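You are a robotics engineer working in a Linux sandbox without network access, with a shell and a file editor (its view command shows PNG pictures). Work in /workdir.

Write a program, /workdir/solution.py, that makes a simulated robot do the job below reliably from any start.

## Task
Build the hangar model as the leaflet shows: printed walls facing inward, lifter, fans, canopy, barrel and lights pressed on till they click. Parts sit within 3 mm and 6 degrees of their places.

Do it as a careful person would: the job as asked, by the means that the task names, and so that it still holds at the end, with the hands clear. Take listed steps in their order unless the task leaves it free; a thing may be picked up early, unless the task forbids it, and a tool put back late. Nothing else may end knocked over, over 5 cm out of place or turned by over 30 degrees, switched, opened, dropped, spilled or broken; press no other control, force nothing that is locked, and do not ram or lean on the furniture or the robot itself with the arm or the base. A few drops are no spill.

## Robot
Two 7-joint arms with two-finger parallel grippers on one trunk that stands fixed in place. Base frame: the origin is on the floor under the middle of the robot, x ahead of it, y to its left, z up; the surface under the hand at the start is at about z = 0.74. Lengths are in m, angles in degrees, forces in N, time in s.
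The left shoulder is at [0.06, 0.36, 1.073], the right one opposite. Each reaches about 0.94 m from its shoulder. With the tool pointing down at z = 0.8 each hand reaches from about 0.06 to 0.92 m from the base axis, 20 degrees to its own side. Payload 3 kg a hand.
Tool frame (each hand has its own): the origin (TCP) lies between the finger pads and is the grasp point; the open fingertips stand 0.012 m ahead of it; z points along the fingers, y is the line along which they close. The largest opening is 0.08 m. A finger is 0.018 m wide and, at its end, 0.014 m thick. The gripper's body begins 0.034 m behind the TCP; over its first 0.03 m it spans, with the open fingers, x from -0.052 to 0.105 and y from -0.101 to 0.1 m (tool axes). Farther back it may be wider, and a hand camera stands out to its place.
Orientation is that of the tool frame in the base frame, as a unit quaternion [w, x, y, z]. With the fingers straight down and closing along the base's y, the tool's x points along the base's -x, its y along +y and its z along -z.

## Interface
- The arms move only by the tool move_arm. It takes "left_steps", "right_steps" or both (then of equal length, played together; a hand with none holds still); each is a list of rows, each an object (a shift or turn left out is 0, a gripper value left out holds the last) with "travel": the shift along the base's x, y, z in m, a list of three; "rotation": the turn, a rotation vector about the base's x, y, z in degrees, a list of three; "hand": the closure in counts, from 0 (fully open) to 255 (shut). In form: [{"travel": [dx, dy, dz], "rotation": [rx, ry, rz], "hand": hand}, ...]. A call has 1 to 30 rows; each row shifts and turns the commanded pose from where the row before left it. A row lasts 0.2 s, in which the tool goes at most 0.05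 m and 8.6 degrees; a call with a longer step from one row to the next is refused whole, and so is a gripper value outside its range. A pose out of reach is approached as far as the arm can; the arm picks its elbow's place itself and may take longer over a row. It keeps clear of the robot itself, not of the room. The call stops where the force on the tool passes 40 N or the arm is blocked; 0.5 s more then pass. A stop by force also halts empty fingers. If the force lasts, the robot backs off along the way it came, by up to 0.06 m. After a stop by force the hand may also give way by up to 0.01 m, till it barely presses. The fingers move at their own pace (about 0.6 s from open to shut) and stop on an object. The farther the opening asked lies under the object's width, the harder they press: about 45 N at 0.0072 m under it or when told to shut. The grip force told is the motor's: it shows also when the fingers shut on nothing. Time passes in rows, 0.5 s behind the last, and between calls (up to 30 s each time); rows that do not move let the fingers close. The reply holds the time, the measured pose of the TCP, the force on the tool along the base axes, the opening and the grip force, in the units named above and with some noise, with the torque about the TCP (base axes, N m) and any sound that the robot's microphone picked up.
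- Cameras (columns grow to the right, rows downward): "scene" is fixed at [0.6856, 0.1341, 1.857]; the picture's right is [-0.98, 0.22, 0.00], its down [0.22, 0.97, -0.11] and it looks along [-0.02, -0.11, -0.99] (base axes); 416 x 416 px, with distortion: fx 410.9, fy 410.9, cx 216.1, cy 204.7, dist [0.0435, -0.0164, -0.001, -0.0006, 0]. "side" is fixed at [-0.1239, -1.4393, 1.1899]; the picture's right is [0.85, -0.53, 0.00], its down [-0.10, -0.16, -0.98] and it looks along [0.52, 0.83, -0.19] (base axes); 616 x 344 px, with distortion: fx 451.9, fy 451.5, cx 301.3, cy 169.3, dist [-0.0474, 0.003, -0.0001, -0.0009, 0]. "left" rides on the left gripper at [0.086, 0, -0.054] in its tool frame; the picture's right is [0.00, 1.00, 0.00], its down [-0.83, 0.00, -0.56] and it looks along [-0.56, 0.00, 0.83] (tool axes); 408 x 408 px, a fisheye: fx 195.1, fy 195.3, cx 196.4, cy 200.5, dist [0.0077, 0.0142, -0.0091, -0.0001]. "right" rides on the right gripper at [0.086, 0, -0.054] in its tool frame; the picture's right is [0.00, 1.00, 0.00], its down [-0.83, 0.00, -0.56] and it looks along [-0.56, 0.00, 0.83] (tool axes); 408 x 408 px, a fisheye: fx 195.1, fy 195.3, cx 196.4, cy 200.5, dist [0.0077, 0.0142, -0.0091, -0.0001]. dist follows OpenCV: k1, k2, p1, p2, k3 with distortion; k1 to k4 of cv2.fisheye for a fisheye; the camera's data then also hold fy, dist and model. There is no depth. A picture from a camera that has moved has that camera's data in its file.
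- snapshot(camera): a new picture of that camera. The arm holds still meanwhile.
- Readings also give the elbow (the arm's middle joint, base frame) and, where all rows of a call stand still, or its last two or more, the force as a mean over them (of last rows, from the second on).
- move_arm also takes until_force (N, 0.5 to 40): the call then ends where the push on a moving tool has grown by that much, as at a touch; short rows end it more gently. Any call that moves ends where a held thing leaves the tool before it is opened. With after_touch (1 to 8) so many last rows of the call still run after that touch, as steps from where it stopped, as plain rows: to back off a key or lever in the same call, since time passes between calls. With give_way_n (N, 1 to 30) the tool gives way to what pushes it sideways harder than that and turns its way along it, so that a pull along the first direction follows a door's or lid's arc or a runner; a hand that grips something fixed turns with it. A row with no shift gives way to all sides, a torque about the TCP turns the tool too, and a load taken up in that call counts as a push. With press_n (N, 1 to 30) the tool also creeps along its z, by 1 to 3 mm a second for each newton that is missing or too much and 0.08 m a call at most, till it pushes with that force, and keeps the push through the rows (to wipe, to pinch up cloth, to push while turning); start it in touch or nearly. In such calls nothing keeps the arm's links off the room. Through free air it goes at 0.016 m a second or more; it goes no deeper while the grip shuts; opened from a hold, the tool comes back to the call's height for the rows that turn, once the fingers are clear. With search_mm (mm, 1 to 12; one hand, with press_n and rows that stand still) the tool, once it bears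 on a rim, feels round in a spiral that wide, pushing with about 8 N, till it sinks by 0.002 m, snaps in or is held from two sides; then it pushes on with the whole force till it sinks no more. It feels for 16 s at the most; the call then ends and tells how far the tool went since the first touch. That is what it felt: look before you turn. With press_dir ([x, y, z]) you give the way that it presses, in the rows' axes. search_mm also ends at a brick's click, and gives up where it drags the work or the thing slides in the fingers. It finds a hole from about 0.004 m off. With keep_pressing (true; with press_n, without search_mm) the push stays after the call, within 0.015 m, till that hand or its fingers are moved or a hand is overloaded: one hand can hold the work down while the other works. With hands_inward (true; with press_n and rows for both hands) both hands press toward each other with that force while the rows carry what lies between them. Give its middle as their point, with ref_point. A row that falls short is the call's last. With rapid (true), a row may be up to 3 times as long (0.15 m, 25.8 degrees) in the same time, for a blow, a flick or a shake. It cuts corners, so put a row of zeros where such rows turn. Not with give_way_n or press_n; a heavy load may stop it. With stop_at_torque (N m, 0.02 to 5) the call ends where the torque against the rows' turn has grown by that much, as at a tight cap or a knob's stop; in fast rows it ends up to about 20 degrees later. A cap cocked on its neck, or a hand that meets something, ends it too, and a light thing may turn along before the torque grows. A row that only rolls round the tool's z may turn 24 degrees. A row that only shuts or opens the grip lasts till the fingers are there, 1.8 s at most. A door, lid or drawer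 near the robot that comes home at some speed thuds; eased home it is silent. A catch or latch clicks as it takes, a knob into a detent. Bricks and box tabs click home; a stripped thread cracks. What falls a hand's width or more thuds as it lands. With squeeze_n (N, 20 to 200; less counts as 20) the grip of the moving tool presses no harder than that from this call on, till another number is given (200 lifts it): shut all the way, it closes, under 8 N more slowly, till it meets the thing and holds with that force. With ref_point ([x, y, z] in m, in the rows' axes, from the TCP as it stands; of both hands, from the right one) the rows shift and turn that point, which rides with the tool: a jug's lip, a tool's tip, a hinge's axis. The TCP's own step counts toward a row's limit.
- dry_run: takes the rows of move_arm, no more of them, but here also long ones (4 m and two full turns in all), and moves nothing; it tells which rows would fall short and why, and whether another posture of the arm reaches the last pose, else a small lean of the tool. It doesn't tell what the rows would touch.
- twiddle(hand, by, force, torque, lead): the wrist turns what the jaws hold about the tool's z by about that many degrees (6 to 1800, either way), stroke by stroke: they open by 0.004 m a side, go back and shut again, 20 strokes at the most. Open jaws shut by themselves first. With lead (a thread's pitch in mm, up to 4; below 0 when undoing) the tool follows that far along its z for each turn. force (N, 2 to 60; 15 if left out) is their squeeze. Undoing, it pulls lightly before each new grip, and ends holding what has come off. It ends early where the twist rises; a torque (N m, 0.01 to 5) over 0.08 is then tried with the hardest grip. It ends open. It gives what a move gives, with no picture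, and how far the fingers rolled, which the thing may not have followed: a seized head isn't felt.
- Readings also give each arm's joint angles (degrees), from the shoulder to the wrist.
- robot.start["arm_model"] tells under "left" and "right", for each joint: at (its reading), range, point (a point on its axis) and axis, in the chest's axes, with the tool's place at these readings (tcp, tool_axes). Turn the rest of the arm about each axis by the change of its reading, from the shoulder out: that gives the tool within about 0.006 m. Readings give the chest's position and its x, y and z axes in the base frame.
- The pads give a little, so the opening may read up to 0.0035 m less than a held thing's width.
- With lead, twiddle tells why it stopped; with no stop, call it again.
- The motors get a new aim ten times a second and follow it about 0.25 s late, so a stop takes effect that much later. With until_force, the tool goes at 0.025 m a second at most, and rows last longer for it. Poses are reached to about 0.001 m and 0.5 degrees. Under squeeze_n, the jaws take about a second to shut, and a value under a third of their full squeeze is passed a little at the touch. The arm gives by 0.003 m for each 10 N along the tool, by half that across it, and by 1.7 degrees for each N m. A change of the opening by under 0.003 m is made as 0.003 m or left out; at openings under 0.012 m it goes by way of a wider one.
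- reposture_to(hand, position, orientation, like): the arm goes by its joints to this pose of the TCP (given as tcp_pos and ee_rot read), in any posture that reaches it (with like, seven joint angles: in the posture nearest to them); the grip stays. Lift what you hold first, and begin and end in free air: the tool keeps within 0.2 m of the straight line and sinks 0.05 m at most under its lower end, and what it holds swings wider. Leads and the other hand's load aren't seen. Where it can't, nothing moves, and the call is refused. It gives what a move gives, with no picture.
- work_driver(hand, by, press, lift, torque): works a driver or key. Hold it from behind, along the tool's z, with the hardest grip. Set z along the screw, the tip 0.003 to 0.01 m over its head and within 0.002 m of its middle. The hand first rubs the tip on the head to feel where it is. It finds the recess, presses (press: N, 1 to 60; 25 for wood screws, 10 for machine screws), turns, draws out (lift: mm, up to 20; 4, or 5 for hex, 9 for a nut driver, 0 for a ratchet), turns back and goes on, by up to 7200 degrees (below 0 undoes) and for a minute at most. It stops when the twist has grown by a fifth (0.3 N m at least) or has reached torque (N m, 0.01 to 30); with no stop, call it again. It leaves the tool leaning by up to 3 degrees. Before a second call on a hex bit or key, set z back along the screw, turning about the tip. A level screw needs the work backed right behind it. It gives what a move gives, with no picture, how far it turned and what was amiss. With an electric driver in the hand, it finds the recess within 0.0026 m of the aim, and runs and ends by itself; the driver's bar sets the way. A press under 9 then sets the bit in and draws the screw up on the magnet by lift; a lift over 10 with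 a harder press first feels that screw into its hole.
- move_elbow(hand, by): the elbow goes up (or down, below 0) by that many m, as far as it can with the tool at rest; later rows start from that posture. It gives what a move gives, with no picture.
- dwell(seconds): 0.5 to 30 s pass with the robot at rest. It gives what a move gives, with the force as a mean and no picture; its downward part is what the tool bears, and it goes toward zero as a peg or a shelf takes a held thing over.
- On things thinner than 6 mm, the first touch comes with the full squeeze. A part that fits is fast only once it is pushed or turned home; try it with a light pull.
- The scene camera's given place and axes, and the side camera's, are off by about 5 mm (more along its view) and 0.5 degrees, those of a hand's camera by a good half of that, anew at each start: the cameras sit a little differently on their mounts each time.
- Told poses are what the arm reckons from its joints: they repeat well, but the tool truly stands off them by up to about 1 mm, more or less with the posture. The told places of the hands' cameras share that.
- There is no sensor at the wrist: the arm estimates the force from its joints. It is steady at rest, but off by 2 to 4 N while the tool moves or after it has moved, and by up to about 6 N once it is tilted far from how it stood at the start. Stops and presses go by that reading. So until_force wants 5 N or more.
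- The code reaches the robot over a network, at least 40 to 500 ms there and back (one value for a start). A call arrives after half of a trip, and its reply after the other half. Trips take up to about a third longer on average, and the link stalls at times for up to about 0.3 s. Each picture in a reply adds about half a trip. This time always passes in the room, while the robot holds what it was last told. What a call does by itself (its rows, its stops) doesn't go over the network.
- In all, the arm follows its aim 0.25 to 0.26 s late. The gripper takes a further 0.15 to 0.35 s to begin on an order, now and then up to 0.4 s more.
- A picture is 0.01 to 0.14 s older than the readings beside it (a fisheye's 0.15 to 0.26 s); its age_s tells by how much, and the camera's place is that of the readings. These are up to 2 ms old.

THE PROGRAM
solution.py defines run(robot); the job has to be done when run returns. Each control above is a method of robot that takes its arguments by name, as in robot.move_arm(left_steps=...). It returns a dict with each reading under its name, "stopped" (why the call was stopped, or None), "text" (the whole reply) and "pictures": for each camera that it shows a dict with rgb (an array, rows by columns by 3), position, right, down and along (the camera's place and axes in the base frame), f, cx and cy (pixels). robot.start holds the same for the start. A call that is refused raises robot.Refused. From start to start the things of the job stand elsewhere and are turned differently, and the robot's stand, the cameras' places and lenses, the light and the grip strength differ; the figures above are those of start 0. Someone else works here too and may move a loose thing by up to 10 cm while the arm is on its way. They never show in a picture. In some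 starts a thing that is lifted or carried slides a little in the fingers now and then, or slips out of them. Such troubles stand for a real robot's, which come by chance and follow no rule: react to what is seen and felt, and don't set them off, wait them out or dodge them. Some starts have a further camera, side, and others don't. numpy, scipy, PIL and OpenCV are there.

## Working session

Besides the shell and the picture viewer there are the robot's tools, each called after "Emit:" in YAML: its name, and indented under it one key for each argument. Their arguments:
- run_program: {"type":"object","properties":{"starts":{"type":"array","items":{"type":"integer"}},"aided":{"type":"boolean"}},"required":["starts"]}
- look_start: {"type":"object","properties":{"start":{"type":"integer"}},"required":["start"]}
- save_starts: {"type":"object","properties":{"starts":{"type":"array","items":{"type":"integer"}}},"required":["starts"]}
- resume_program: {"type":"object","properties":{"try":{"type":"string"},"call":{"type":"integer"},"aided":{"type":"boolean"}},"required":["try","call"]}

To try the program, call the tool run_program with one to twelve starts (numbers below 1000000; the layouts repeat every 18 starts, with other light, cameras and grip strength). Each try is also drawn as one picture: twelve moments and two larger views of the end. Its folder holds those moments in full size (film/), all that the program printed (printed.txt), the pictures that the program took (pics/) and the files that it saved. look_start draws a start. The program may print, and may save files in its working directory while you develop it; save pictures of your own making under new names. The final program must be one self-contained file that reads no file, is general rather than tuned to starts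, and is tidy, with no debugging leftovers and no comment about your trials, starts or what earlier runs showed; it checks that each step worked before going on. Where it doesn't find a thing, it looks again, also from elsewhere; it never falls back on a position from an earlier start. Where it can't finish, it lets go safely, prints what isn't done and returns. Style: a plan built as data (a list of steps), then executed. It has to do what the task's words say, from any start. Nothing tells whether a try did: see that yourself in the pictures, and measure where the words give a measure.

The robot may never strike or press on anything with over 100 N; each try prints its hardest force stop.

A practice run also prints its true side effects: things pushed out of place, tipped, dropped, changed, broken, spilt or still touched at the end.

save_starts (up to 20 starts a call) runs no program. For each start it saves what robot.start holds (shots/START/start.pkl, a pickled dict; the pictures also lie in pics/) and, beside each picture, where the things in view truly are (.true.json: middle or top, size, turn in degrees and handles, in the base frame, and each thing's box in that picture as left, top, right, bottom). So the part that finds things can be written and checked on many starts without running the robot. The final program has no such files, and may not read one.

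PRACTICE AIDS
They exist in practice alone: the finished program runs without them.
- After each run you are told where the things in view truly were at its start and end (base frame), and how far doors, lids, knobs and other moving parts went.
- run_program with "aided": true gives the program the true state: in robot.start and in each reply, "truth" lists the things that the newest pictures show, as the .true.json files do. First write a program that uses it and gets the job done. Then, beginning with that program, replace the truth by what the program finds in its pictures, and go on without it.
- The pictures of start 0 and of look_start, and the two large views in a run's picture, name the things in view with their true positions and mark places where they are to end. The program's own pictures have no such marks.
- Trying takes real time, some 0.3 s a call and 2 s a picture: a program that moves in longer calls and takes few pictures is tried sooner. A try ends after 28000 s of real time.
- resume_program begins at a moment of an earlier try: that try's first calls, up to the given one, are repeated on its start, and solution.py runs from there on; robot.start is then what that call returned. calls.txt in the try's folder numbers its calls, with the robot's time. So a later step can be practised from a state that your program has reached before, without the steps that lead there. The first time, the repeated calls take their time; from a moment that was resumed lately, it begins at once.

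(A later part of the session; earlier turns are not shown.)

```bash
cd /workdir && ./build.sh && cat src/p7_bench.py src/p8_build.py
```

```text
# ---------------------------------------------------------------- what is where

KIT = [RAIL, HULL] + 4 * [PILLAR] + [BARREL, CANOPY] + 2 * [LIGHT] + 2 * [FAN]
WALL_SHARE, PART_SHARE, HOLDER_SHARE, HELD_SHARE = 0.5, 0.33, 0.28, 0.15
TOLERANCE = 3 * MM, 6


def nearest(views, point, count):
    showing = [view for view in views if view.framed(view.project(point), 15)]
    return sorted(showing, key=lambda view: np.linalg.norm(view.pose[:3, 3] - point))[:count]


class Bench:
    """The things on the table, as last seen."""

    def __init__(self, base):
        self.base, self.middle = Thing(BASE, base), base[:3, 3].copy()
        self.mat = self.leaflet = self.holder = None
        self.parts = []

    def things(self, *but):
        return [t for t in [self.mat, self.base, self.leaflet, self.holder] + self.parts if t and t not in but]

    @property
    def floor(self):
        return Floor([slab for slab in (self.mat, self.base) if slab])

    @property
    def table(self):
        x, y = self.middle[:2]
        return ground_grid((x - TABLE_IN_FRONT, x + TABLE_BEHIND), (y - TABLE_HALF_WIDTH, y + TABLE_HALF_WIDTH),
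                           TABLE_Z, 4 * MM)

    def on_table(self, T):
        x, y = T[:2, 3] - self.middle[:2]
        return bool(0.02 - TABLE_IN_FRONT < x < TABLE_BEHIND - 0.02 and abs(y) < TABLE_HALF_WIDTH - 0.02)

    def relief(self, *but):
        return Relief(self.middle, self.things(*but))

    def covers(self, *but):
        edge = [(MAT.shape, shifted(self.mat.pose, -Z * 2.5 * MM))] if self.mat else []
        return [t.cover for t in self.things(self.mat, self.base, *but)] + [(POST_SHAPE, self.base.pose)] + edge

    def witnesses(self, views, *but):
        return [Witness(view, self.covers(*but)) for view in views]

    def move(self, support, T):
        """Notes a new pose of the holder, or of the base with what is built on it."""
        for part in self.parts:
            if part.built and support is self.base:
                part.pose = T @ inverse(support.pose) @ part.pose
        support.pose = T

    def measure(self, support, views, *but):
        """Measures the base or the holder anew. Tells whether it shows."""
        covers = [part.cover for part in self.parts if part not in but]
        height, least = (PLATE_Z, BASE_SHARE) if support is self.base else (self.mat.pose[2, 3], HOLDER_SHARE)
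        T, share = fit_edges([view.behind(covers) for view in views], support.kind.shape, support.pose,
                             level_at(height, 1 * MM, 0.002), (6, 4, 3, 2, 1.5))
        if share > least:
            self.move(support, T)
        return share > least

    @property
    def slots(self):
        return [self.holder.pose @ pose(np.array([0, y, 6]) * MM) for y in SLOTS]

    def slot_poses(self, wall, turns):
        """The wall's poses in the free slots, facing either way and turned by so many quarters in its plane."""
        shape = wall.kind.shape
        stands = [shifted(T, Z * np.ptp(shape.corners @ T[2, :3]) / 2 - shape.centre) for T in quarter_turns(shape)]
        poses = [slot @ way @ stands[k] for slot in self.slots for way in HOLDER.symmetries for k in turns]
        others = [other for other in self.parts if other is not wall and other.kind in WALLS]
        return np.reshape([T for T in poses if all(np.linalg.norm(apply(T, shape.centre) - other.centre) > 0.03
                                                   for other in others)], (-1, 4, 4))

    def loose(self, kind):
        return [part for part in self.parts if part.kind is kind and not part.built]

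    def missing(self):
        have = [thing.kind for thing in self.things()]
        return list((Counter([MAT, LEAFLET, HOLDER, *WALLS] + KIT) - Counter(have)).elements())

    def find_missing(self, views):
        """Notes what the views show for sure. Gives hunches for the rest, the likeliest first."""
        hunches = []
        self.mat = self.mat or self.find_mat(views)
        self.leaflet = self.leaflet or self.find_leaflet(views)
        if self.mat and not self.holder:
            self.holder = self.find_holder(views)
            self.parts += self.walls_in_holder(views) if self.holder else []
        for kinds in ([RAIL], [HULL], [PILLAR], [BARREL, CANOPY, LIGHT, FAN]):
            wanted = Counter(kind for kind in self.missing() if kind in kinds)
            witnesses = self.witnesses(views) if wanted else []
            found = [(seen, kind) for kind, count in wanted.items()
                     for seen in sightings(kind, witnesses, self.floor, self.table, count) if self.on_table(seen.pose)]
            for best, kind in sorted(found, key=lambda option: -option[0].quality):
                part = Thing(kind, best.pose)
                if best.convincing and self.lacks(part):
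                    self.parts.append(part)
                hunches += [(best.paint + best.edges, part)] * int(best.paint > 0.03)
        hunches += [hunch for kind in self.missing() if kind in WALLS for hunch in self.wall_hunches(kind, views)]
        return [part for _, part in sorted(hunches, key=lambda hunch: -hunch[0])]

    def wall_hunches(self, kind, views):
        """A wall that isn't in the holder may lie where its paints show."""
        if not self.holder:
            return []
        witnesses, rng = self.witnesses(views), np.random.default_rng(1)
        poses = [T for up in kind.ups for T in guesses(kind, up, witnesses, self.floor, self.table, 10, rng)]
        hunches = []
        for share, T in sorted(((paint_share(witnesses, kind.shape, T), T) for T in poses), key=lambda pair: -pair[0]):
            wall = Thing(kind, T)
            if all(np.linalg.norm(wall.centre - other.centre) > 0.08 for _, other in hunches):
                hunches.append((share, wall))
        return hunches

    def lacks(self, part):
        return part.kind in self.missing() and not any(map(part.overlaps, self.parts))

    def find_mat(self, views):
        green = ground_evidence(self.witnesses(views), "green", self.table + Z * 0.01)
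        centre = self.table.reshape(-1, 3)[cv2.blur(green, (200, 75), borderType=cv2.BORDER_CONSTANT).argmax()]
        guess = pose(centre + Z * 0.01) @ turn(Z, -90)
        T, share = fit_edges(views, MAT.shape, guess, level_at(guess[2, 3], 1e-5, 1e-5), (6, 4, 3, 2))
        return Thing(MAT, T) if share > 0.25 else None

    def find_leaflet(self, views):
        """Finds the line where the paper meets the table."""
        witnesses = self.witnesses(views)
        bare = np.maximum(*(ground_evidence(witnesses, paint, self.table) for paint in ("wood", "green")))
        paper = cv2.blur(-bare, (106, 3), borderType=cv2.BORDER_CONSTANT)
        rise = np.where(self.table[..., 0] > self.middle[0] + 0.1, 1.5 * paper - np.roll(paper, 3, 0), -9)
        foot = self.table.reshape(-1, 3)[rise.argmax()] - X * 6 * MM
        return Thing(LEAFLET, pose(foot) @ turn(Z, -90))

    def find_holder(self, views):
        """Finds the wooden oblong that shows against the mat."""
        grid, witnesses, options = self.table + Z * 0.02, self.witnesses(views), []
        wood = ground_evidence(witnesses, "wood", grid) * (self.floor.height(grid) > TABLE_Z)
        for yaw in range(0, 180, 6):
            local = np.abs(apply(turn(Z, -yaw), ground_grid((-0.1, 0.101), (-0.1, 0.101), 0, 4 * MM)))
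            outside = np.maximum(local[..., 0] - 0.04, local[..., 1] - 0.07)
            match = cv2.filter2D(wood, -1, np.float32(2 * (outside < 0) - 1 * (outside < 0.012)))
            options.append((match.max(), pose(grid.reshape(-1, 3)[match.argmax()] - Z * 0.01) @ turn(Z, yaw)))
        guess = max(options, key=lambda option: option[0])[1]
        near = nearest(views, guess[:3, 3], 4)
        T, share = max((fit_edges(near, shape, guess @ pose(Y * y * MM), resting(shape, guess))
                        for shape in (FULL_HOLDER, HOLDER.shape) for y in range(-9, 10, 3)), key=lambda fit: fit[1])
        return Thing(HOLDER, T) if share > PART_SHARE else None

    def walls_in_holder(self, views):
        """Tells by the prints which wall stands in which slot, and which way it faces."""
        slots, choices = self.slots, []
        kinds = [kind for kind in self.missing() if kind in WALLS]
        for slot in slots:
            others = [(DOOR_WALL.shape, T) for T in slots if T is not slot] + [self.holder.cover]
            near, ways = [view.behind(others) for view in views], slot @ HOLDER.symmetries
            scores = {kind: np.array([print_score(near, kind.shape, T) for T in ways]) for kind in kinds}
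            choices.append({kind: (score.max(), ways[score.argmax()]) for kind, score in scores.items()})
        best = max(itertools.permutations(choices), key=lambda order: sum(c[k][0] for c, k in zip(order, kinds)))
        return [Thing(kind, choice[kind][1]) for choice, kind in zip(best, kinds) if choice[kind][0] > 0]

    def follow(self, part, views):
        """Finds a part anew near where it was. Tells whether it did."""
        if part.kind in WALLS:
            return self.follow_wall(part, views)
        witnesses = self.witnesses(views, part)
        found = [sighting_near(part.kind, witnesses, self.floor, part.centre)]
        if found[0].quality < PLAIN:
            found += sightings(part.kind, witnesses, self.floor, square_round(part.centre, 0.16))
        merits = [(seen.quality + 0.3 * (seen is found[0])) * seen.convincing * self.on_table(seen.pose)
                  for seen in found]
        if any(merits):
            part.pose = found[np.argmax(merits)].pose
        return any(merits)

    def follow_wall(self, wall, views):
        """Finds a wall about as it stood, or else in a slot, or fallen."""
        witnesses = self.witnesses(views, wall)
        fits = list(standing_fits(wall.kind, witnesses, wall.pose @ quarter_turns(wall.kind.shape)[::2]))
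        if not wall.upright or self.likeliest(wall, views, fits).edges < 0.6:
            fits += fallen_fits(wall.kind, witnesses, self.floor, wall.centre)
            if np.linalg.norm(wall.centre - self.holder.centre) < 0.12 and self.measure(self.holder, views, wall):
                fits += standing_fits(wall.kind, witnesses, self.slot_poses(wall, [0]))
        best = self.likeliest(wall, views, fits)
        if best.sound:
            wall.pose = best.pose
        return best.sound

    def likeliest(self, wall, views, fits):
        """Of the fits in which the wall is in sight and rests on something, the one that the views bear out best."""
        shape, relief, others = wall.kind.shape, self.relief(wall), self.things(self.mat, self.base, wall)
        clear, found = [view.behind(self.covers(wall)) for view in views], [(0, NO_SIGHTING)]
        for T, share in sorted(fits, key=lambda fit: -fit[1])[:40]:
            skin, lifted = apply(T, shape.skin), Thing(wall.kind, shifted(T, Z * 2 * MM))
            rests = (skin[:, 2] - self.floor.height(skin)).min() > -3 * MM and relief.clearance(skin, 1.5) < 3 * MM
            in_sight = self.on_table(T) and sum(view.uncovered(skin).mean() for view in clear) > 1
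            if share > WALL_SHARE and rests and in_sight and not any(map(lifted.overlaps, others)):
                seen = Sighting(T, self.sighting(wall, T, views).paint, share)
                found.append((seen.quality + np.tanh(print_score(clear, shape, T) / 150), seen))
        return max(found, key=lambda pair: pair[0])[1]

    def in_sight(self, part, view):
        return view.behind(self.covers(part)).uncovered(apply(part.pose, part.kind.shape.skin)).mean() > 0.4

    def review(self, views, but):
        """Follows the other loose parts that ought to show in the views and don't."""
        for part in self.parts:
            near = [view for view in nearest(views, part.centre, 3)
                    if np.linalg.norm(view.pose[:3, 3] - part.centre) < 0.25 and self.in_sight(part, view)]
            if part is not but and not part.built and len(near) > 1 and not self.shows(part, part.pose, near):
                self.follow(part, views)

    def forget(self, part):
        """Drops a part from the record, so that it is searched for; with a wall, the holder and all in it."""
        lost = [part]
        if part.kind in WALLS:
            self.holder, lost = None, [wall for kind in WALLS for wall in self.loose(kind)]
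        self.parts = [other for other in self.parts if other not in lost]

    def sighting(self, part, T, views):
        shape, spread = part.kind.shape, np.repeat([0.2 * MM, 0.003], 3)
        covers, witnesses = self.covers(part), []
        seen, share = fit_edges([view.behind(covers) for view in views], shape, T,
                                lambda S: twist_between(T, S) / spread)
        for view in views:
            facing = (shape.patch * (apply(inverse(T), view.pose[:3, 3]) - shape.skin)).sum(1) > 0
            front = apply(T, shape.skin[facing])
            witnesses.append(Witness(view, [cover for cover in covers if view.hidden(front, *cover).mean() > 0.2]))
        return Sighting(seen, paint_share(witnesses, shape, seen), share)

    def twist(self, part, view):
        """How far (degrees) a fitted part stands turned about its upright axis."""
        shape, views, prior = part.kind.shape, [view.behind(self.covers(part))], resting(part.kind.shape, part.pose, 3)
        fits = [fit_edges(views, shape, part.pose @ turn(Z, angle), prior) for angle in (0, -5, 5)]
        return gap(max(fits, key=lambda fit: fit[1])[0], part.pose)[1]

    def shows(self, part, T, views):
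        """Whether the views bear out that the part has this pose."""
        seen = self.sighting(part, T, views)
        return seen.sound and np.less(gap(seen.pose, T), TOLERANCE).all()


# ---------------------------------------------------------------- the plan

@dataclass
class Step:
    """A part's place on the base (mm), and how far above it the part meets its pin, post or groove.

    A part that has to click has presses: the points along its top where a fingertip may push it home."""
    kind: Kind
    at: tuple = (0, 0, 0)
    lead: float = 0
    yaw: float = 0
    presses: tuple = ()
    action: str = "carry"

    @property
    def place(self):
        return pose(np.array(self.at) * MM) @ turn(Z, self.yaw)


PLAN = [
    Step(BARREL, (-50, 20, 0), 8, presses=(0,)),
    Step(HULL, (27.5, -24, 0), 8, presses=(-24, 4)),
    Step(FAN, (10, 17, 5), 8, presses=(0,)),
    Step(FAN, (10, -65, 5), 8, presses=(0,)),
    Step(CANOPY, (32, -24, 20), 8, presses=(-3, 6)),
    Step(BASE, action="draw_nearer"),
    Step(PILLAR, (-95, -35, 0), 89),
    Step(PILLAR, (-95, 60, 0), 89),
    Step(PILLAR, (0, 60, 0), 89),
    Step(PILLAR, (95, 60, 0), 89),
    Step(DOOR_WALL, (47.5, 60, 0), 70),
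    Step(PIPE_WALL, (-95, 12.5, 0), 70, yaw=90),
    Step(WINDOW_WALL, (-47.5, 60, 0), 70),
    Step(BASE, action="square_pillars"),
    Step(RAIL, (0, 12.5, 70), 19),
    Step(LIGHT, (95, 60, 80), 9, presses=(0,)),
< truncated lines 285-503 >
...troke.pick.tool)[:3, 3], 25 if low else 15, 4 * MM)
            part.pose = shifted(part.pose, (arm.tool - stroke.pick.tool)[:3, 3] * (1, 1, 0))
        self.let_go(arm, 0)

    def resting_pose(self, part, T, views):
        """Measures the part under the hand, unless something hides it. Two views also tell its height."""
        shape, bench = part.kind.shape, self.bench
        views = [view.behind(bench.covers(part)) for view in views if bench.in_sight(part, view)]
        if not views:
            return T
        prior = resting(shape, T, 3 if len(views) > 1 else 1)
        fits = [fit_edges(views, shape, shifted(T, way * 2 * MM), prior) for way in (0, X, -X, Y, -Y)]
        seen, share = max(fits, key=lambda fit: fit[1] + 0.08 * (fit is fits[0]))
        if share < PART_SHARE or gap(seen, T)[0] > 4.5 * MM or not bench.shows(part, seen, views[-1:]):
            raise Trouble(f"the {part.kind.name} isn't where it was")
        return seen @ turn(Z, np.degrees(twist_between(seen, T)[5]) * (part.kind.fold == ROUND))

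    def take(self, part, stance):
        """Shuts the fingers on the part. Gives its pose in the tool's axes."""
        arm, grasp = stance.arm, stance.hold.grasp
        arm.grip(stance.opening)
        self.go(arm, self.lifted(arm, shifted(stance.tool, Z * 0.04)))
        above = arm.look()
        T = self.resting_pose(part, stance.part, [above])
        tool = T @ inverse(grasp)
        miss = (tool - arm.tool)[:3, 3]
        arm.ease(shifted(arm.aim, miss * (1, 1, 0)), shifted(arm.aim, miss + Z * 3 * MM))
        arm.move(shifted(tool, (arm.aim - arm.tool)[:3, 3]), travel=2 * MM)
        if stance.hold.low and arm.feel(-Z * 5 * MM, travel=0.6 * MM):
            arm.move(shifted(arm.aim, -Z * 1.5 * MM))
        part.pose = self.resting_pose(part, T, [above, arm.look()])
        slip = twist_between(arm.tool, part.pose @ inverse(grasp)) * BETWEEN_PADS
        arm.grip(0)
        if not -4.5 * MM < arm.opening - stance.hold.width < 1.5 * MM or arm.opening < 1 * MM:
            arm.grip(stance.opening)
            raise Trouble(f"the fingers missed the {part.kind.name}")
        return nudged(np.eye(4), slip) @ grasp

    def pick(self, part, stance):
        arm = stance.arm
        arm.grasp = arm.first_grasp = self.take(part, stance)
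        arm.load, arm.source = part, stance
        arm.move(shifted(arm.aim, Z * 0.025), travel=8 * MM)

    def let_go(self, arm, opening):
        if arm.load:
            arm.load.pose, arm.load = arm.tool @ arm.grasp, None
        arm.grip(opening)
        arm.move(shifted(arm.aim, Z * 0.048), travel=0.012)

    def set_down(self, stance):
        """Sets the part in the hand down gently. A wall goes back into its slot, or has to stand plumb."""
        arm, wall = stance.arm, stance.arm.load.kind in WALLS
        lead = SLOT_DEPTH * (wall and any(gap(slot, stance.part)[0] < 0.04 for slot in self.bench.slots))
        self.go(arm, shifted(stance.part @ inverse(arm.grasp), Z * (lead + 0.02)))
        self.sight_load(arm, arm.look())
        tool = stance.part @ inverse(arm.grasp)
        if wall:
            arm.ease(pose(arm.aim[:3, 3], tool[:3, :3]))
        if lead:
            self.slide_in(arm, stance.part, lead)
        else:
            arm.feel(Z * ((tool - arm.tool)[2, 3] - 1 * MM), 6)
        self.let_go(arm, stance.opening)

    # ---- fitting

    def sight_load(self, arm, view):
        """Measures how the part sits in the fingers, where it may have slid or swung. Tells whether it shows.

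        A wall held by its faces shows only its edge, which tells nothing of a swing."""
        shape, view = arm.load.kind.shape, view.behind(self.bench.covers(arm.load))

        def fitted(slide, swing, slack):
            tool = shifted(view.tool, -Z * slide * MM) @ turn(Y, swing)
            spread = np.array([0.3 * MM * slack, 0.2 * MM, 0.5 * MM * slack, 0.002, 0.02 * slack, 0.002])
            return fit_edges([view], shape, tool @ arm.first_grasp,
                             lambda S: twist_between(tool, S @ inverse(arm.first_grasp)) / spread)[0]

        edge_on = arm.load.kind in WALLS and not arm.source.hold.low
        moves = list(itertools.product(range(-6, 16, 3), [0] if edge_on else range(-16, 17, 8)))
        poses = [fitted(0, 0, 0.4)] + [fitted(*move, 0.8) for move in moves]
        agreeing, total = np.transpose([crosswise_support(view, shape, T) for T in poses])
        shares = agreeing / (np.maximum(total, total[0]) + 10)
        best = np.argmax(shares - np.r_[0, 0.15 + 0.007 * np.abs(moves)[:, 1]])
        if shares[best] > HELD_SHARE:
            arm.grasp = inverse(view.tool) @ poses[best]
        return shares[best] > HELD_SHARE

    def sight(self, arm, support):
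        """Measures the part in the hand and what it goes onto in one picture."""
        view, part = arm.look(), arm.load
        if not self.sight_load(arm, view):
            raise Trouble(f"the {part.kind.name} has shifted in the fingers")
        if not self.bench.measure(support, [view.behind([(part.kind.shape, view.tool @ arm.grasp)])], part):
            raise Trouble(f"the {support.kind.name} isn't where it was")

    def slide_in(self, arm, seat, lead, tight=False):
        """Lowers the part onto its pin or into its groove, pressing it if it is tight. Tells whether it is in."""
        def short():
            return (arm.tool @ arm.grasp - seat)[2, 3]

        arm.clicks = 0
        foot = np.zeros(3) if seat[2, 2] > 0.9 else arm.load.kind.shape.centre - 0.04 * seat[2, :3]
        arm.settle(shifted(seat @ inverse(arm.grasp), Z * (lead + 2 * MM)), apply(arm.grasp, foot))
        arm.feel(-Z * (short() + 8 * MM), travel=max(1 * MM, short() / 24))
        if not tight:
            if 2.5 * MM < short() < lead - 8 * MM:
                arm.press(8)
            return short() < min(0.4 * lead, 8 * MM)
        for force in PRESS_FORCES:
            if not arm.clicks and 0 < short() < lead - 0.5 * MM:
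                arm.press(force)
        if not arm.clicks:
            self.sight_load(arm, arm.look())
        return bool(arm.clicks) or short() < lead - 1.5 * MM

    def insert(self, stance, support, lead, pokes, tight=False):
        """Puts the part in the hand onto the base or into the holder, and lets go of it."""
        arm, part, place = stance.arm, stance.arm.load, inverse(support.pose) @ stance.part

        def over(height):
            return shifted(support.pose @ place @ inverse(arm.grasp), Z * (lead + height))

        self.go(arm, over(0.022))
        for poke in pokes:
            self.sight(arm, support)
            arm.ease(over(0.018), over(8 * MM))
            self.sight(arm, support)
            if self.slide_in(arm, support.pose @ place @ poke, lead, tight):
                break
            arm.move(raised(arm.aim, over(0.018)[2, 3]), travel=5 * MM)
        else:
            raise Trouble(f"the {part.kind.name} doesn't go home")
        self.let_go(arm, stance.opening)
        part.pose = support.pose @ place

    def fit(self, step, stance):
        arm, part = stance.arm, stance.arm.load
        self.insert(stance, self.bench.base, step.lead * MM, POKES, bool(step.presses))
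        view, part.built = arm.look(), True
        self.bench.measure(self.bench.base, [view])
        if arm.clicks or any(self.press_home(part, x) for x in 2 * step.presses):
            return
        part.built = False
        if not (self.bench.shows(part, part.pose, [view]) or self.bench.shows(part, part.pose, self.views_of(part))):
            raise Trouble(f"the {part.kind.name} doesn't sit in its place")
        part.built = True
        if step.presses:
            self.flaws.append(f"the {part.kind.name} hasn't clicked")

    def press_home(self, part, x):
        """Presses with shut fingertips on the part's top, so far (mm) from its middle. Tells whether it clicked."""
        top = part.kind.shape.solids[0 if part.kind is HULL else -1].corners[:, 2].max()
        stance = self.planner(part, part.pose).push(apply(part.pose, (x * MM, 0, top)))
        arm = stance.arm
        if not arm:
            return False
        arm.clicks = 0
        arm.grip(0)
        self.go(arm, shifted(stance.tool, Z * 0.025))
        arm.ease(shifted(arm.aim, (stance.tool - arm.tool)[:3, 3] + Z * 0.018))
        if arm.feel(-Z * 0.027):
            arm.press(FINGERTIP_FORCE, 3, part.pose[:3, 1])
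        arm.move(shifted(arm.aim, Z * 0.04), travel=0.01)
        self.bench.measure(self.bench.base, [arm.look()])
        return bool(arm.clicks)

    # ---- the steps

    def carry(self, step):
        """Brings a part one stage on toward the step's place. Tells whether it now sits there."""
        if not self.bench.loose(step.kind):
            self.search()
        goal = self.bench.base.pose @ step.place
        part = min(self.bench.loose(step.kind), default=None, key=lambda p: self.planner(p, goal).direct(p.pose).cost)
        if not part:
            raise Trouble(f"no {step.kind.name} is to be seen")
        self.study(part)
        fallen = part.kind in WALLS and not part.upright
        if fallen:  # A flat wall is first stood on its side, in a slot if the arm can, and then on its foot in a slot.
            goal, sides = self.bench.slot_poses(part, [0]), self.bench.slot_poses(part, [1, 3])
            if abs(part.pose[2, 1]) > 0.6 and self.planner(part, sides).next_transfer(part.pose).cost < np.inf:
                goal = sides
        transfer = self.plan(part, goal, Planner.next_transfer)
        if not transfer:
            self.make_room(part, goal)
            return False
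        self.pick(part, transfer.pick)
        if not transfer.final:
            self.set_down(transfer.place)
        elif fallen:
            self.insert(transfer.place, self.bench.holder, SLOT_DEPTH + 2 * MM, SLOT_POKES)
        else:
            self.fit(step, transfer.place)
        return part.built

    def draw_nearer(self, _):
        """Slides the base a little toward the robot by a post if a wall's place is out of reach otherwise."""
        bench, base = self.bench, self.bench.base
        trips = [np.array([tool_pose(T[:3, 3] + Z * 0.06) for T in (wall.pose, base.pose @ step.place)])
                 for step in PLAN if step.kind in WALLS for wall in bench.loose(step.kind)]
        stretches = np.array([[arm.posture(trip)[0].max() for arm in self.arms] for trip in trips] + [[0, 0]])
        shift = (bench.middle - X * BASE_SHIFT - base.pose[:3, 3]) * (1, 1, 0)
        if stretches.min(1).max() < WRIST_REACH + 0.02 or np.linalg.norm(shift) < 8 * MM:
            return True
        goal = shifted(base.pose, shift)
        taken = Relief(bench.middle, [Thing(BASE, goal)])
        for part in bench.parts:
            if not part.built and taken.clearance(apply(part.pose, part.kind.shape.skin), 15) < -3 * MM:
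                return not self.put_aside(part, goal)
        transfer = self.plan(base, goal, Planner.direct)
        if transfer:
            arm = transfer.pick.arm
            grasp = self.take(base, transfer.pick)
            arm.feel(shift, 20, 3 * MM)
            bench.move(base, arm.tool @ grasp)
            self.let_go(arm, transfer.place.opening)
            self.look_at_base()
        return not transfer

    def twist_of(self, pillar):
        arm = self.nearest_arm(pillar.centre)
        arm.grip(FULL_OPENING)
        view = self.look_from(arm, pillar.centre + Z * 0.14)
        self.bench.measure(self.bench.base, [view])
        return self.bench.twist(pillar, view)

    def square_pillars(self, _):
        """Shuts the fingers on each pillar that a wall has turned on its post, which sets it square again."""
        for pillar in [part for part in self.bench.parts if part.kind is PILLAR]:
            twist = self.twist_of(pillar)
            transfer = twist > 2.5 and self.plan(pillar, pillar.pose, Planner.direct)
            if transfer:
                arm, opening = transfer.pick.arm, transfer.pick.opening
                arm.grip(opening)
                self.go(arm, transfer.pick.tool)
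                arm.grip(0)
                self.let_go(arm, opening)
                twist = self.twist_of(pillar)
            if twist > TOLERANCE[1]:
                self.flaws.append("a pillar stands turned")
        return True

    def free_hands(self):
        """Puts back what a hand still holds, notes where a lost part fell, and takes the hands home."""
        for arm in self.arms:
            if arm.load and arm.opening < 0.4 * arm.source.hold.width:
                arm.load.pose = self.bench.floor.lowered(arm.load.kind.shape.corners, arm.tool @ arm.grasp)
                arm.load = None
            lift = (self.lifted(arm, arm.aim) - arm.aim)[2, 3]
            if lift:
                arm.move(shifted(arm.aim, Z * min(lift + 0.01, 0.15)), travel=8 * MM)
            if arm.load:
                self.set_down(arm.source)
        self.rest()

    def give_up(self):
        """Lowers what a hand still holds onto whatever is under it and lets go."""
        for arm in self.arms:
            with contextlib.suppress(Trouble):
                if arm.load:
                    arm.feel(Z * (TABLE_Z - arm.aim[2, 3]), 6, 4 * MM)
                    self.let_go(arm, arm.source.opening)

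    def do(self, step):
        """Tells whether the step got done. After trouble it starts again from what is then to be seen."""
        self.doubts, trouble = [], None
        for _ in range(CARRIES):
            try:
                self.free_hands()
                if trouble:
                    self.look_at_base()
                    trouble = None
                if getattr(self, step.action)(step):
                    return True
            except Trouble as caught:
                trouble = caught
        self.flaws.append(str(trouble or f"the {step.kind.name} didn't get to its place"))
        return False


# Offsets from the measured place at which a part is tried in turn. A wall is put into a slot corner first.
POKES = [pose((x * MM, y * MM, 0)) @ turn(Z, yaw) for x, y, yaw in
         [(0, 0, 0), (0, 0, 0), (1.3, 0, 0), (-1.3, 0, 0), (0, 1.1, 0), (0, -1.1, 0), (0, 0, 0.6), (0, 0, -0.6)]]
SLOT_POKES = [swung(pose(Y * y * 0.3 * MM), Y * np.radians(3), DOOR_WALL.shape.centre)
              for y in sorted(range(-6, 7), key=abs)]
BETWEEN_PADS = np.array([1, 0, 1, 0, 1, 0])
PRESS_FORCES, FINGERTIP_FORCE = (14, 21, 28), 30
SLOT_DEPTH = 14 * MM
BASE_SHIFT = 0.042
TALLEST_PART = TABLE_Z + 0.095
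CARRIES, RETRY_COST = 24, 0.5


def run(robot):
    builder, left = Builder(robot), PLAN
    try:
        builder.survey()
        left = list(itertools.dropwhile(builder.do, PLAN))
        builder.free_hands()
    except Trouble as trouble:
        builder.flaws.append(str(trouble))
        builder.give_up()
    undone = [f"the {step.kind.name} isn't fitted" for step in left if step.kind is not BASE] + builder.flaws
    print("Not done: " + "; ".join(undone) if undone else "The hangar is built.")
```

```bash
cd /workdir && tail -3 solution.py && python3 -c "import solution"
```

```text
        if DBG.get("builder"): dump(DBG["builder"], "end.pkl")
        print("calls", DBG["calls"], "views", len(VIEWS), "clock", DBG["clock"], "real %.0f cpu %.0f" % (time.time() - t0, time.process_time()))
```

Emit:
run_program:
  starts: [72,73,75,85,79,83,88]
  aided: true

```text
start 72: the program ran to its end; ended at 1642 s after 678 calls; force stops 0; side effects: none; picture: runs/031_start72/film.png
truly, at the start (base frame, m): grooved pillar middle [0.69, 0.213, 0.785], turned -145.0 degrees; grooved pillar middle [0.924, 0.374, 0.751], turned 65.0 degrees; grooved pillar middle [0.564, 0.348, 0.785], turned -24.0 degrees; grooved pillar middle [0.711, 0.267, 0.785], turned -171.0 degrees; door wall panel middle [0.696, 0.335, 0.79], turned -90.0 degrees; pipe wall panel middle [0.748, 0.335, 0.79], turned -90.0 degrees; window wall panel middle [0.8, 0.335, 0.79], turned -90.0 degrees; corner rail middle [0.903, -0.28, 0.751], turned 5.0 degrees; warning light middle [0.57, 0.004, 0.76], turned -9.0 degrees; warning light middle [0.661, -0.205, 0.76], turned -77.0 degrees; lifter hull middle [0.606, -0.128, 0.763], turned 103.0 degrees; cockpit canopy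 middle [0.75, -0.328, 0.757], turned 108.0 degrees; fuel barrel middle [0.717, -0.374, 0.751], turned -37.0 degrees; lift fan middle [0.609, -0.292, 0.756], turned 30.0 degrees; lift fan middle [0.604, -0.209, 0.756], turned 130.0 degrees; hangar base middle [0.713, 0.06, 0.802], turned -90.0 degrees
truly, at the end (base frame, m): grooved pillar middle [0.773, 0.155, 0.801], turned -90.0 degrees; grooved pillar middle [0.773, -0.035, 0.801], turned 90.0 degrees; grooved pillar middle [0.679, 0.155, 0.801], turned -2.0 degrees; grooved pillar middle [0.773, 0.06, 0.801], turned -90.0 degrees; door wall panel middle [0.773, 0.013, 0.8], turned -90.0 degrees; pipe wall panel middle [0.726, 0.154, 0.8], turned 0.0 degrees; window wall panel middle [0.773, 0.108, 0.8], turned -90.0 degrees; corner rail middle [0.726, 0.06, 0.841], turned -90.0 degrees; warning light middle [0.774, -0.035, 0.856], turned -8.0 degrees; warning light middle [0.679, 0.155, 0.857], turned -64.0 degrees; lifter hull middle [0.69, 0.033, 0.779], turned -90.0 degrees; cockpit canopy middle [0.69, 0.028, 0.793], turned -90.0 degrees; fuel barrel middle [0.734, 0.11, 0.781], turned 138.0 degrees; lift fan middle [0.649, 0.05, 0.778], turned 35.0 degrees; lift fan middle [0.731, 0.05, 0.778], turned -84.0 degrees; slotted wall holder middle [0.748, 0.335, 0.76], turned -90.0 degrees
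The hangar is built.
calls 678 views 187 clock 1642.2 real 1922 cpu 226

start 73: the program ran to its end; ended at 4735 s after 1674 calls; force stops 0; side effects: none; picture: runs/031_start73/film.png
truly, at the start (base frame, m): grooved pillar middle [0.662, 0.105, 0.785], turned 86.0 degrees; grooved pillar middle [0.543, -0.079, 0.785], turned 163.0 degrees; grooved pillar middle [0.592, 0.28, 0.785], turned -16.0 degrees; grooved pillar middle [0.722, 0.264, 0.785], turned -52.0 degrees; door wall panel middle [0.646, 0.185, 0.79], turned -90.0 degrees; pipe wall panel middle [0.698, 0.185, 0.79], turned -90.0 degrees; window wall panel middle [0.75, 0.185, 0.79], turned -90.0 degrees; corner rail middle [0.735, -0.365, 0.755], turned -90.0 degrees; warning light middle [0.641, -0.288, 0.76], turned -86.0 degrees; warning light middle [0.576, -0.441, 0.76], turned -121.0 degrees; lifter hull middle [0.561, -0.297, 0.763], turned 29.0 degrees; cockpit canopy middle [0.652, -0.235, 0.757], turned 172.0 degrees; fuel barrel middle [0.703, -0.44, 0.765], turned -90.0 degrees; lift fan middle [0.604, -0.5, 0.747], turned -67.0 degrees; lift fan middle [0.706, -0.502, 0.746], turned 170.0 degrees; slotted wall holder middle [0.698, 0.185, 0.76], turned -90.0 degrees
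truly, at the end (base frame, m): grooved pillar middle [0.724, -0.089, 0.801], turned 0.0 degrees; grooved pillar middle [0.723, 0.006, 0.801], turned -180.0 degrees; grooved pillar middle [0.628, 0.005, 0.801], turned 0.0 degrees; grooved pillar middle [0.723, -0.185, 0.801], turned -90.0 degrees; door wall panel middle [0.38, 0.055, 0.742], turned 45.0 degrees; pipe wall panel middle [0.698, 0.185, 0.79], turned -90.0 degrees; window wall panel middle [0.75, 0.185, 0.79], turned -90.0 degrees; corner rail middle [0.736, -0.365, 0.755], turned -90.0 degrees; warning light middle [0.641, -0.288, 0.76], turned -86.0 degrees; warning light middle [0.576, -0.441, 0.76], turned -121.0 degrees; lifter hull middle [0.639, -0.117, 0.779], turned -90.0 degrees; cockpit canopy middle [0.639, -0.121, 0.793], turned -90.0 degrees; fuel barrel middle [0.683, -0.039, 0.781], turned 2.0 degrees; lift fan middle [0.598, -0.1, 0.778], turned 49.0 degrees; lift fan middle [0.68, -0.099, 0.778], turned 89.0 degrees
#307 trouble: the canopy isn't where it was
#583 trouble: the door wall doesn't go home
#1040 trouble: the door wall isn't where it was
Not done: the door wall isn't fitted; the pipe wall isn't fitted; the window wall isn't fitted; the rail isn't fitted; the light isn't fitted; the light isn't fitted; no door wall is to be seen
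calls 1674 views 505 clock 4734.9 real 4774 cpu 1285

start 75: the program ran to its end; ended at 1524 s after 711 calls; force stops 0; side effects: none; picture: runs/031_start75/film.png
truly, at the start (base frame, m): grooved pillar middle [0.56, 0.408, 0.751], turned 155.0 degrees; grooved pillar middle [0.681, 0.424, 0.751], turned -94.0 degrees; grooved pillar middle [0.644, 0.176, 0.785], turned 149.0 degrees; grooved pillar middle [0.695, 0.309, 0.785], turned 69.0 degrees; door wall panel middle [0.696, 0.235, 0.79], turned -90.0 degrees; pipe wall panel middle [0.748, 0.235, 0.79], turned -90.0 degrees; window wall panel middle [0.8, 0.235, 0.79], turned -90.0 degrees; corner rail middle [0.786, -0.315, 0.755], turned -90.0 degrees; warning light middle [0.698, -0.331, 0.76], turned 4.0 degrees; warning light middle [0.633, -0.401, 0.76], turned -21.0 degrees; lifter hull middle [0.55, -0.25, 0.76], turned -143.0 degrees; cockpit canopy middle [0.708, -0.46, 0.75], turned 153.0 degrees; fuel barrel middle [0.643, -0.46, 0.755], turned -112.0 degrees; lift fan middle [0.664, -0.215, 0.756], turned -105.0 degrees; lift fan middle [0.685, -0.377, 0.756], turned 94.0 degrees; slotted wall holder middle [0.748, 0.235, 0.76], turned -90.0 degrees
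truly, at the end (base frame, m): grooved pillar middle [0.732, -0.043, 0.801], turned 1.0 degrees; grooved pillar middle [0.732, -0.138, 0.801], turned 179.0 degrees; grooved pillar middle [0.636, 0.051, 0.801], turned 179.0 degrees; grooved pillar middle [0.731, 0.051, 0.801], turned -1.0 degrees; door wall panel middle [0.732, -0.091, 0.8], turned -90.0 degrees; pipe wall panel middle [0.684, 0.051, 0.8], turned 0.0 degrees; window wall panel middle [0.731, 0.004, 0.8], turned -90.0 degrees; corner rail middle [0.685, -0.044, 0.841], turned -90.0 degrees; warning light middle [0.636, 0.051, 0.856], turned 62.0 degrees; warning light middle [0.732, -0.139, 0.856], turned 15.0 degrees; lifter hull middle [0.648, -0.071, 0.779], turned -90.0 degrees; cockpit canopy middle [0.648, -0.076, 0.793], turned -90.0 degrees; fuel barrel middle [0.692, 0.006, 0.781], turned 27.0 degrees; lift fan middle [0.607, -0.054, 0.777], turned -107.0 degrees; lift fan middle [0.689, -0.054, 0.777], turned -79.0 degrees
The hangar is built.
calls 711 views 182 clock 1524.2 real 1834 cpu 219

start 85: the program ran to its end; ended at 1655 s after 755 calls; force stops 0; side effects: none; picture: runs/031_start85/film.png
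truly, at the start (base frame, m): grooved pillar middle [0.561, 0.15, 0.751], turned -100.0 degrees; grooved pillar middle [0.739, 0.171, 0.785], turned -99.0 degrees; grooved pillar middle [0.907, 0.359, 0.785], turned 150.0 degrees; grooved pillar middle [0.675, 0.285, 0.785], turned 30.0 degrees; door wall panel middle [0.746, 0.285, 0.79], turned -90.0 degrees; pipe wall panel middle [0.798, 0.285, 0.79], turned -90.0 degrees; window wall panel middle [0.85, 0.285, 0.79], turned -90.0 degrees; corner rail middle [0.836, -0.265, 0.755], turned -90.0 degrees; warning light middle [0.751, -0.137, 0.76], turned -44.0 degrees; warning light middle [0.684, -0.375, 0.76], turned 107.0 degrees; lifter hull middle [0.618, -0.203, 0.763], turned 3.0 degrees; cockpit canopy middle [0.736, -0.364, 0.757], turned 1.0 degrees; fuel barrel middle [0.803, -0.34, 0.765], turned -90.0 degrees; lift fan middle [0.636, -0.03, 0.756], turned -14.0 degrees; lift fan middle [0.72, -0.314, 0.756], turned 22.0 degrees; slotted wall holder middle [0.798, 0.285, 0.76], turned -90.0 degrees
truly, at the end (base frame, m): grooved pillar middle [0.784, -0.084, 0.801], turned -90.0 degrees; grooved pillar middle [0.786, 0.106, 0.801], turned -1.0 degrees; grooved pillar middle [0.785, 0.011, 0.801], turned 180.0 degrees; grooved pillar middle [0.692, 0.107, 0.801], turned -1.0 degrees; door wall panel middle [0.784, -0.037, 0.8], turned -90.0 degrees; pipe wall panel middle [0.739, 0.106, 0.8], turned 0.0 degrees; window wall panel middle [0.785, 0.058, 0.8], turned -90.0 degrees; corner rail middle [0.738, 0.011, 0.841], turned -90.0 degrees; warning light middle [0.691, 0.107, 0.856], turned -118.0 degrees; warning light middle [0.785, -0.084, 0.856], turned 123.0 degrees; lifter hull middle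 [0.701, -0.015, 0.779], turned -90.0 degrees; cockpit canopy middle [0.701, -0.02, 0.793], turned -90.0 degrees; fuel barrel middle [0.746, 0.062, 0.781], turned -96.0 degrees; lift fan middle [0.742, 0.002, 0.777], turned 140.0 degrees; lift fan middle [0.66, 0.003, 0.777], turned 31.0 degrees
The hangar is built.
calls 755 views 199 clock 1654.5 real 2042 cpu 222

start 79: the program ran to its end; ended at 1285 s after 590 calls; force stops 0; side effects: none; picture: runs/031_start79/film.png
truly, at the start (base frame, m): grooved pillar middle [0.523, 0.389, 0.785], turned -32.0 degrees; grooved pillar middle [0.542, 0.075, 0.785], turned 38.0 degrees; grooved pillar middle [0.605, 0.389, 0.785], turned 34.0 degrees; grooved pillar middle [0.532, 0.23, 0.785], turned 14.0 degrees; door wall panel middle [0.646, 0.285, 0.79], turned -90.0 degrees; pipe wall panel middle [0.698, 0.285, 0.79], turned -90.0 degrees; window wall panel middle [0.75, 0.285, 0.79], turned -90.0 degrees; corner rail middle [0.736, -0.265, 0.755], turned -90.0 degrees; warning light middle [0.653, -0.162, 0.76], turned 177.0 degrees; warning light middle [0.611, -0.221, 0.76], turned 158.0 degrees; lifter hull middle [0.52, -0.205, 0.763], turned 159.0 degrees; cockpit canopy middle [0.703, -0.26, 0.757], turned -90.0 degrees; fuel barrel middle [0.571, -0.476, 0.751], turned -96.0 degrees; lift fan middle [0.61, -0.166, 0.756], turned 155.0 degrees; lift fan middle [0.825, -0.269, 0.746], turned 115.0 degrees; hangar base middle [0.663, 0.01, 0.802], turned -90.0 degrees
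truly, at the end (base frame, m): grooved pillar middle [0.723, -0.085, 0.801], turned -90.0 degrees; grooved pillar middle [0.723, 0.011, 0.801], turned 0.0 degrees; grooved pillar middle [0.628, 0.105, 0.801], turned 0.0 degrees; grooved pillar middle [0.723, 0.105, 0.801], turned 0.0 degrees; door wall panel middle [0.723, -0.037, 0.8], turned -90.0 degrees; pipe wall panel middle [0.675, 0.105, 0.8], turned 0.0 degrees; window wall panel middle [0.723, 0.058, 0.8], turned -90.0 degrees; corner rail middle [0.676, 0.011, 0.841], turned -90.0 degrees; warning light middle [0.628, 0.105, 0.856], turned -161.0 degrees; warning light middle [0.723, -0.085, 0.856], turned -179.0 degrees; lifter hull middle [0.639, -0.017, 0.779], turned -90.0 degrees; cockpit canopy middle [0.639, -0.021, 0.793], turned -90.0 degrees; fuel barrel middle [0.683, 0.06, 0.781], turned -2.0 degrees; lift fan middle [0.68, 0.001, 0.778], turned -46.0 degrees; lift fan middle [0.598, 0.0, 0.778], turned 115.0 degrees; slotted wall holder middle [0.698, 0.285, 0.76], turned -90.0 degrees
The hangar is built.
calls 590 views 158 clock 1284.7 real 1599 cpu 183

start 83: the program ran to its end; ended at 2056 s after 885 calls; force stops 0; side effects: none; picture: runs/031_start83/film.png
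truly, at the start (base frame, m): grooved pillar middle [0.862, 0.193, 0.751], turned 169.0 degrees; grooved pillar middle [0.527, 0.115, 0.785], turned -6.0 degrees; grooved pillar middle [0.621, 0.343, 0.785], turned 178.0 degrees; grooved pillar middle [0.528, 0.013, 0.785], turned -99.0 degrees; door wall panel middle [0.646, 0.235, 0.79], turned -90.0 degrees; pipe wall panel middle [0.698, 0.235, 0.79], turned -90.0 degrees; window wall panel middle [0.75, 0.235, 0.79], turned -90.0 degrees; corner rail middle [0.761, -0.493, 0.75], turned -45.0 degrees; warning light middle [0.561, -0.206, 0.76], turned -70.0 degrees; warning light middle [0.631, -0.296, 0.76], turned -95.0 degrees; lifter hull middle [0.506, -0.104, 0.762], turned 14.0 degrees; cockpit canopy middle [0.614, -0.252, 0.757], turned 72.0 degrees; fuel barrel middle [0.636, -0.204, 0.761], turned 63.0 degrees; lift fan middle [0.782, -0.34, 0.756], turned -77.0 degrees; lift fan middle [0.583, -0.435, 0.756], turned 60.0 degrees; slotted wall holder middle [0.698, 0.235, 0.76], turned -90.0 degrees
truly, at the end (base frame, m): grooved pillar middle [0.723, -0.135, 0.801], turned 2.0 degrees; grooved pillar middle [0.723, -0.04, 0.801], turned -90.0 degrees; grooved pillar middle [0.629, 0.055, 0.801], turned 179.0 degrees; grooved pillar middle [0.723, 0.055, 0.801], turned -91.0 degrees; door wall panel middle [0.723, -0.088, 0.8], turned -90.0 degrees; pipe wall panel middle [0.676, 0.055, 0.8], turned 0.0 degrees; window wall panel middle [0.723, 0.008, 0.8], turned -90.0 degrees; corner rail middle [0.676, -0.04, 0.841], turned -90.0 degrees; warning light middle [0.628, 0.055, 0.856], turned -65.0 degrees; warning light middle [0.723, -0.135, 0.856], turned -81.0 degrees; lifter hull middle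 [0.639, -0.067, 0.779], turned -90.0 degrees; cockpit canopy middle [0.639, -0.072, 0.793], turned -90.0 degrees; fuel barrel middle [0.683, 0.01, 0.781], turned 11.0 degrees; lift fan middle [0.598, -0.05, 0.778], turned -64.0 degrees; lift fan middle [0.68, -0.05, 0.778], turned -113.0 degrees; slotted wall holder middle [0.698, 0.235, 0.76], turned -90.0 degrees
#459 trouble: the left arm: stopped in row 8 (left hand): the held thing left the tool; the commanded pose is now the measured one
#491 trouble: the left arm: stopped in row 25 (left hand): the held thing left the tool; the commanded pose is now the measured one
#522 trouble: the left arm: stopped in row 24 (left hand): the held thing left the tool; the commanded pose is now the measured one
#556 trouble: the right arm: it fell short
#644 trouble: the left arm: stopped in row 3 (left hand): the held thing left the tool; the commanded pose is now the measured one
The hangar is built.
calls 885 views 236 clock 2056.4 real 2364 cpu 319

start 88: the program ran to its end; ended at 1446 s after 666 calls; force stops 1, the hardest at 40 N; side effects: none; picture: runs/031_start88/film.png
truly, at the start (base frame, m): grooved pillar middle [0.684, 0.376, 0.785], turned 162.0 degrees; grooved pillar middle [0.582, 0.23, 0.785], turned -168.0 degrees; grooved pillar middle [0.643, 0.16, 0.785], turned 158.0 degrees; grooved pillar middle [0.477, 0.233, 0.751], turned -92.0 degrees; door wall panel middle [0.646, 0.285, 0.79], turned -90.0 degrees; pipe wall panel middle [0.698, 0.285, 0.79], turned -90.0 degrees; window wall panel middle [0.75, 0.285, 0.79], turned -90.0 degrees; corner rail middle [0.736, -0.265, 0.755], turned -90.0 degrees; warning light middle [0.65, -0.194, 0.76], turned 158.0 degrees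; warning light middle [0.534, -0.116, 0.76], turned 108.0 degrees; lifter hull middle [0.534, -0.207, 0.763], turned -80.0 degrees; cockpit canopy middle [0.551, -0.007, 0.757], turned -65.0 degrees; fuel barrel middle [0.728, -0.501, 0.751], turned -92.0 degrees; lift fan middle [0.634, -0.332, 0.756], turned 36.0 degrees; lift fan middle [0.573, -0.356, 0.756], turned 50.0 degrees; hangar base middle [0.663, 0.01, 0.802], turned -90.0 degrees
truly, at the end (base frame, m): grooved pillar middle [0.628, 0.105, 0.801], turned 179.0 degrees; grooved pillar middle [0.723, 0.105, 0.801], turned 179.0 degrees; grooved pillar middle [0.723, 0.01, 0.801], turned -90.0 degrees; grooved pillar middle [0.723, -0.084, 0.801], turned 90.0 degrees; door wall panel middle [0.723, -0.036, 0.8], turned -90.0 degrees; pipe wall panel middle [0.675, 0.105, 0.8], turned 0.0 degrees; window wall panel middle [0.722, 0.058, 0.8], turned -90.0 degrees; corner rail middle [0.675, 0.01, 0.841], turned -90.0 degrees; warning light middle [0.723, -0.085, 0.856], turned 171.0 degrees; warning light middle [0.628, 0.105, 0.856], turned 122.0 degrees; lifter hull middle [0.639, -0.017, 0.779], turned -90.0 degrees; cockpit canopy middle [0.639, -0.021, 0.793], turned -90.0 degrees; fuel barrel middle [0.683, 0.06, 0.782], turned -170.0 degrees; lift fan middle [0.68, 0.0, 0.778], turned -152.0 degrees; lift fan middle [0.598, 0.0, 0.777], turned 68.0 degrees; slotted wall holder middle [0.698, 0.285, 0.76], turned -90.0 degrees
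The hangar is built.
calls 666 views 185 clock 1446.3 real 1698 cpu 209
```

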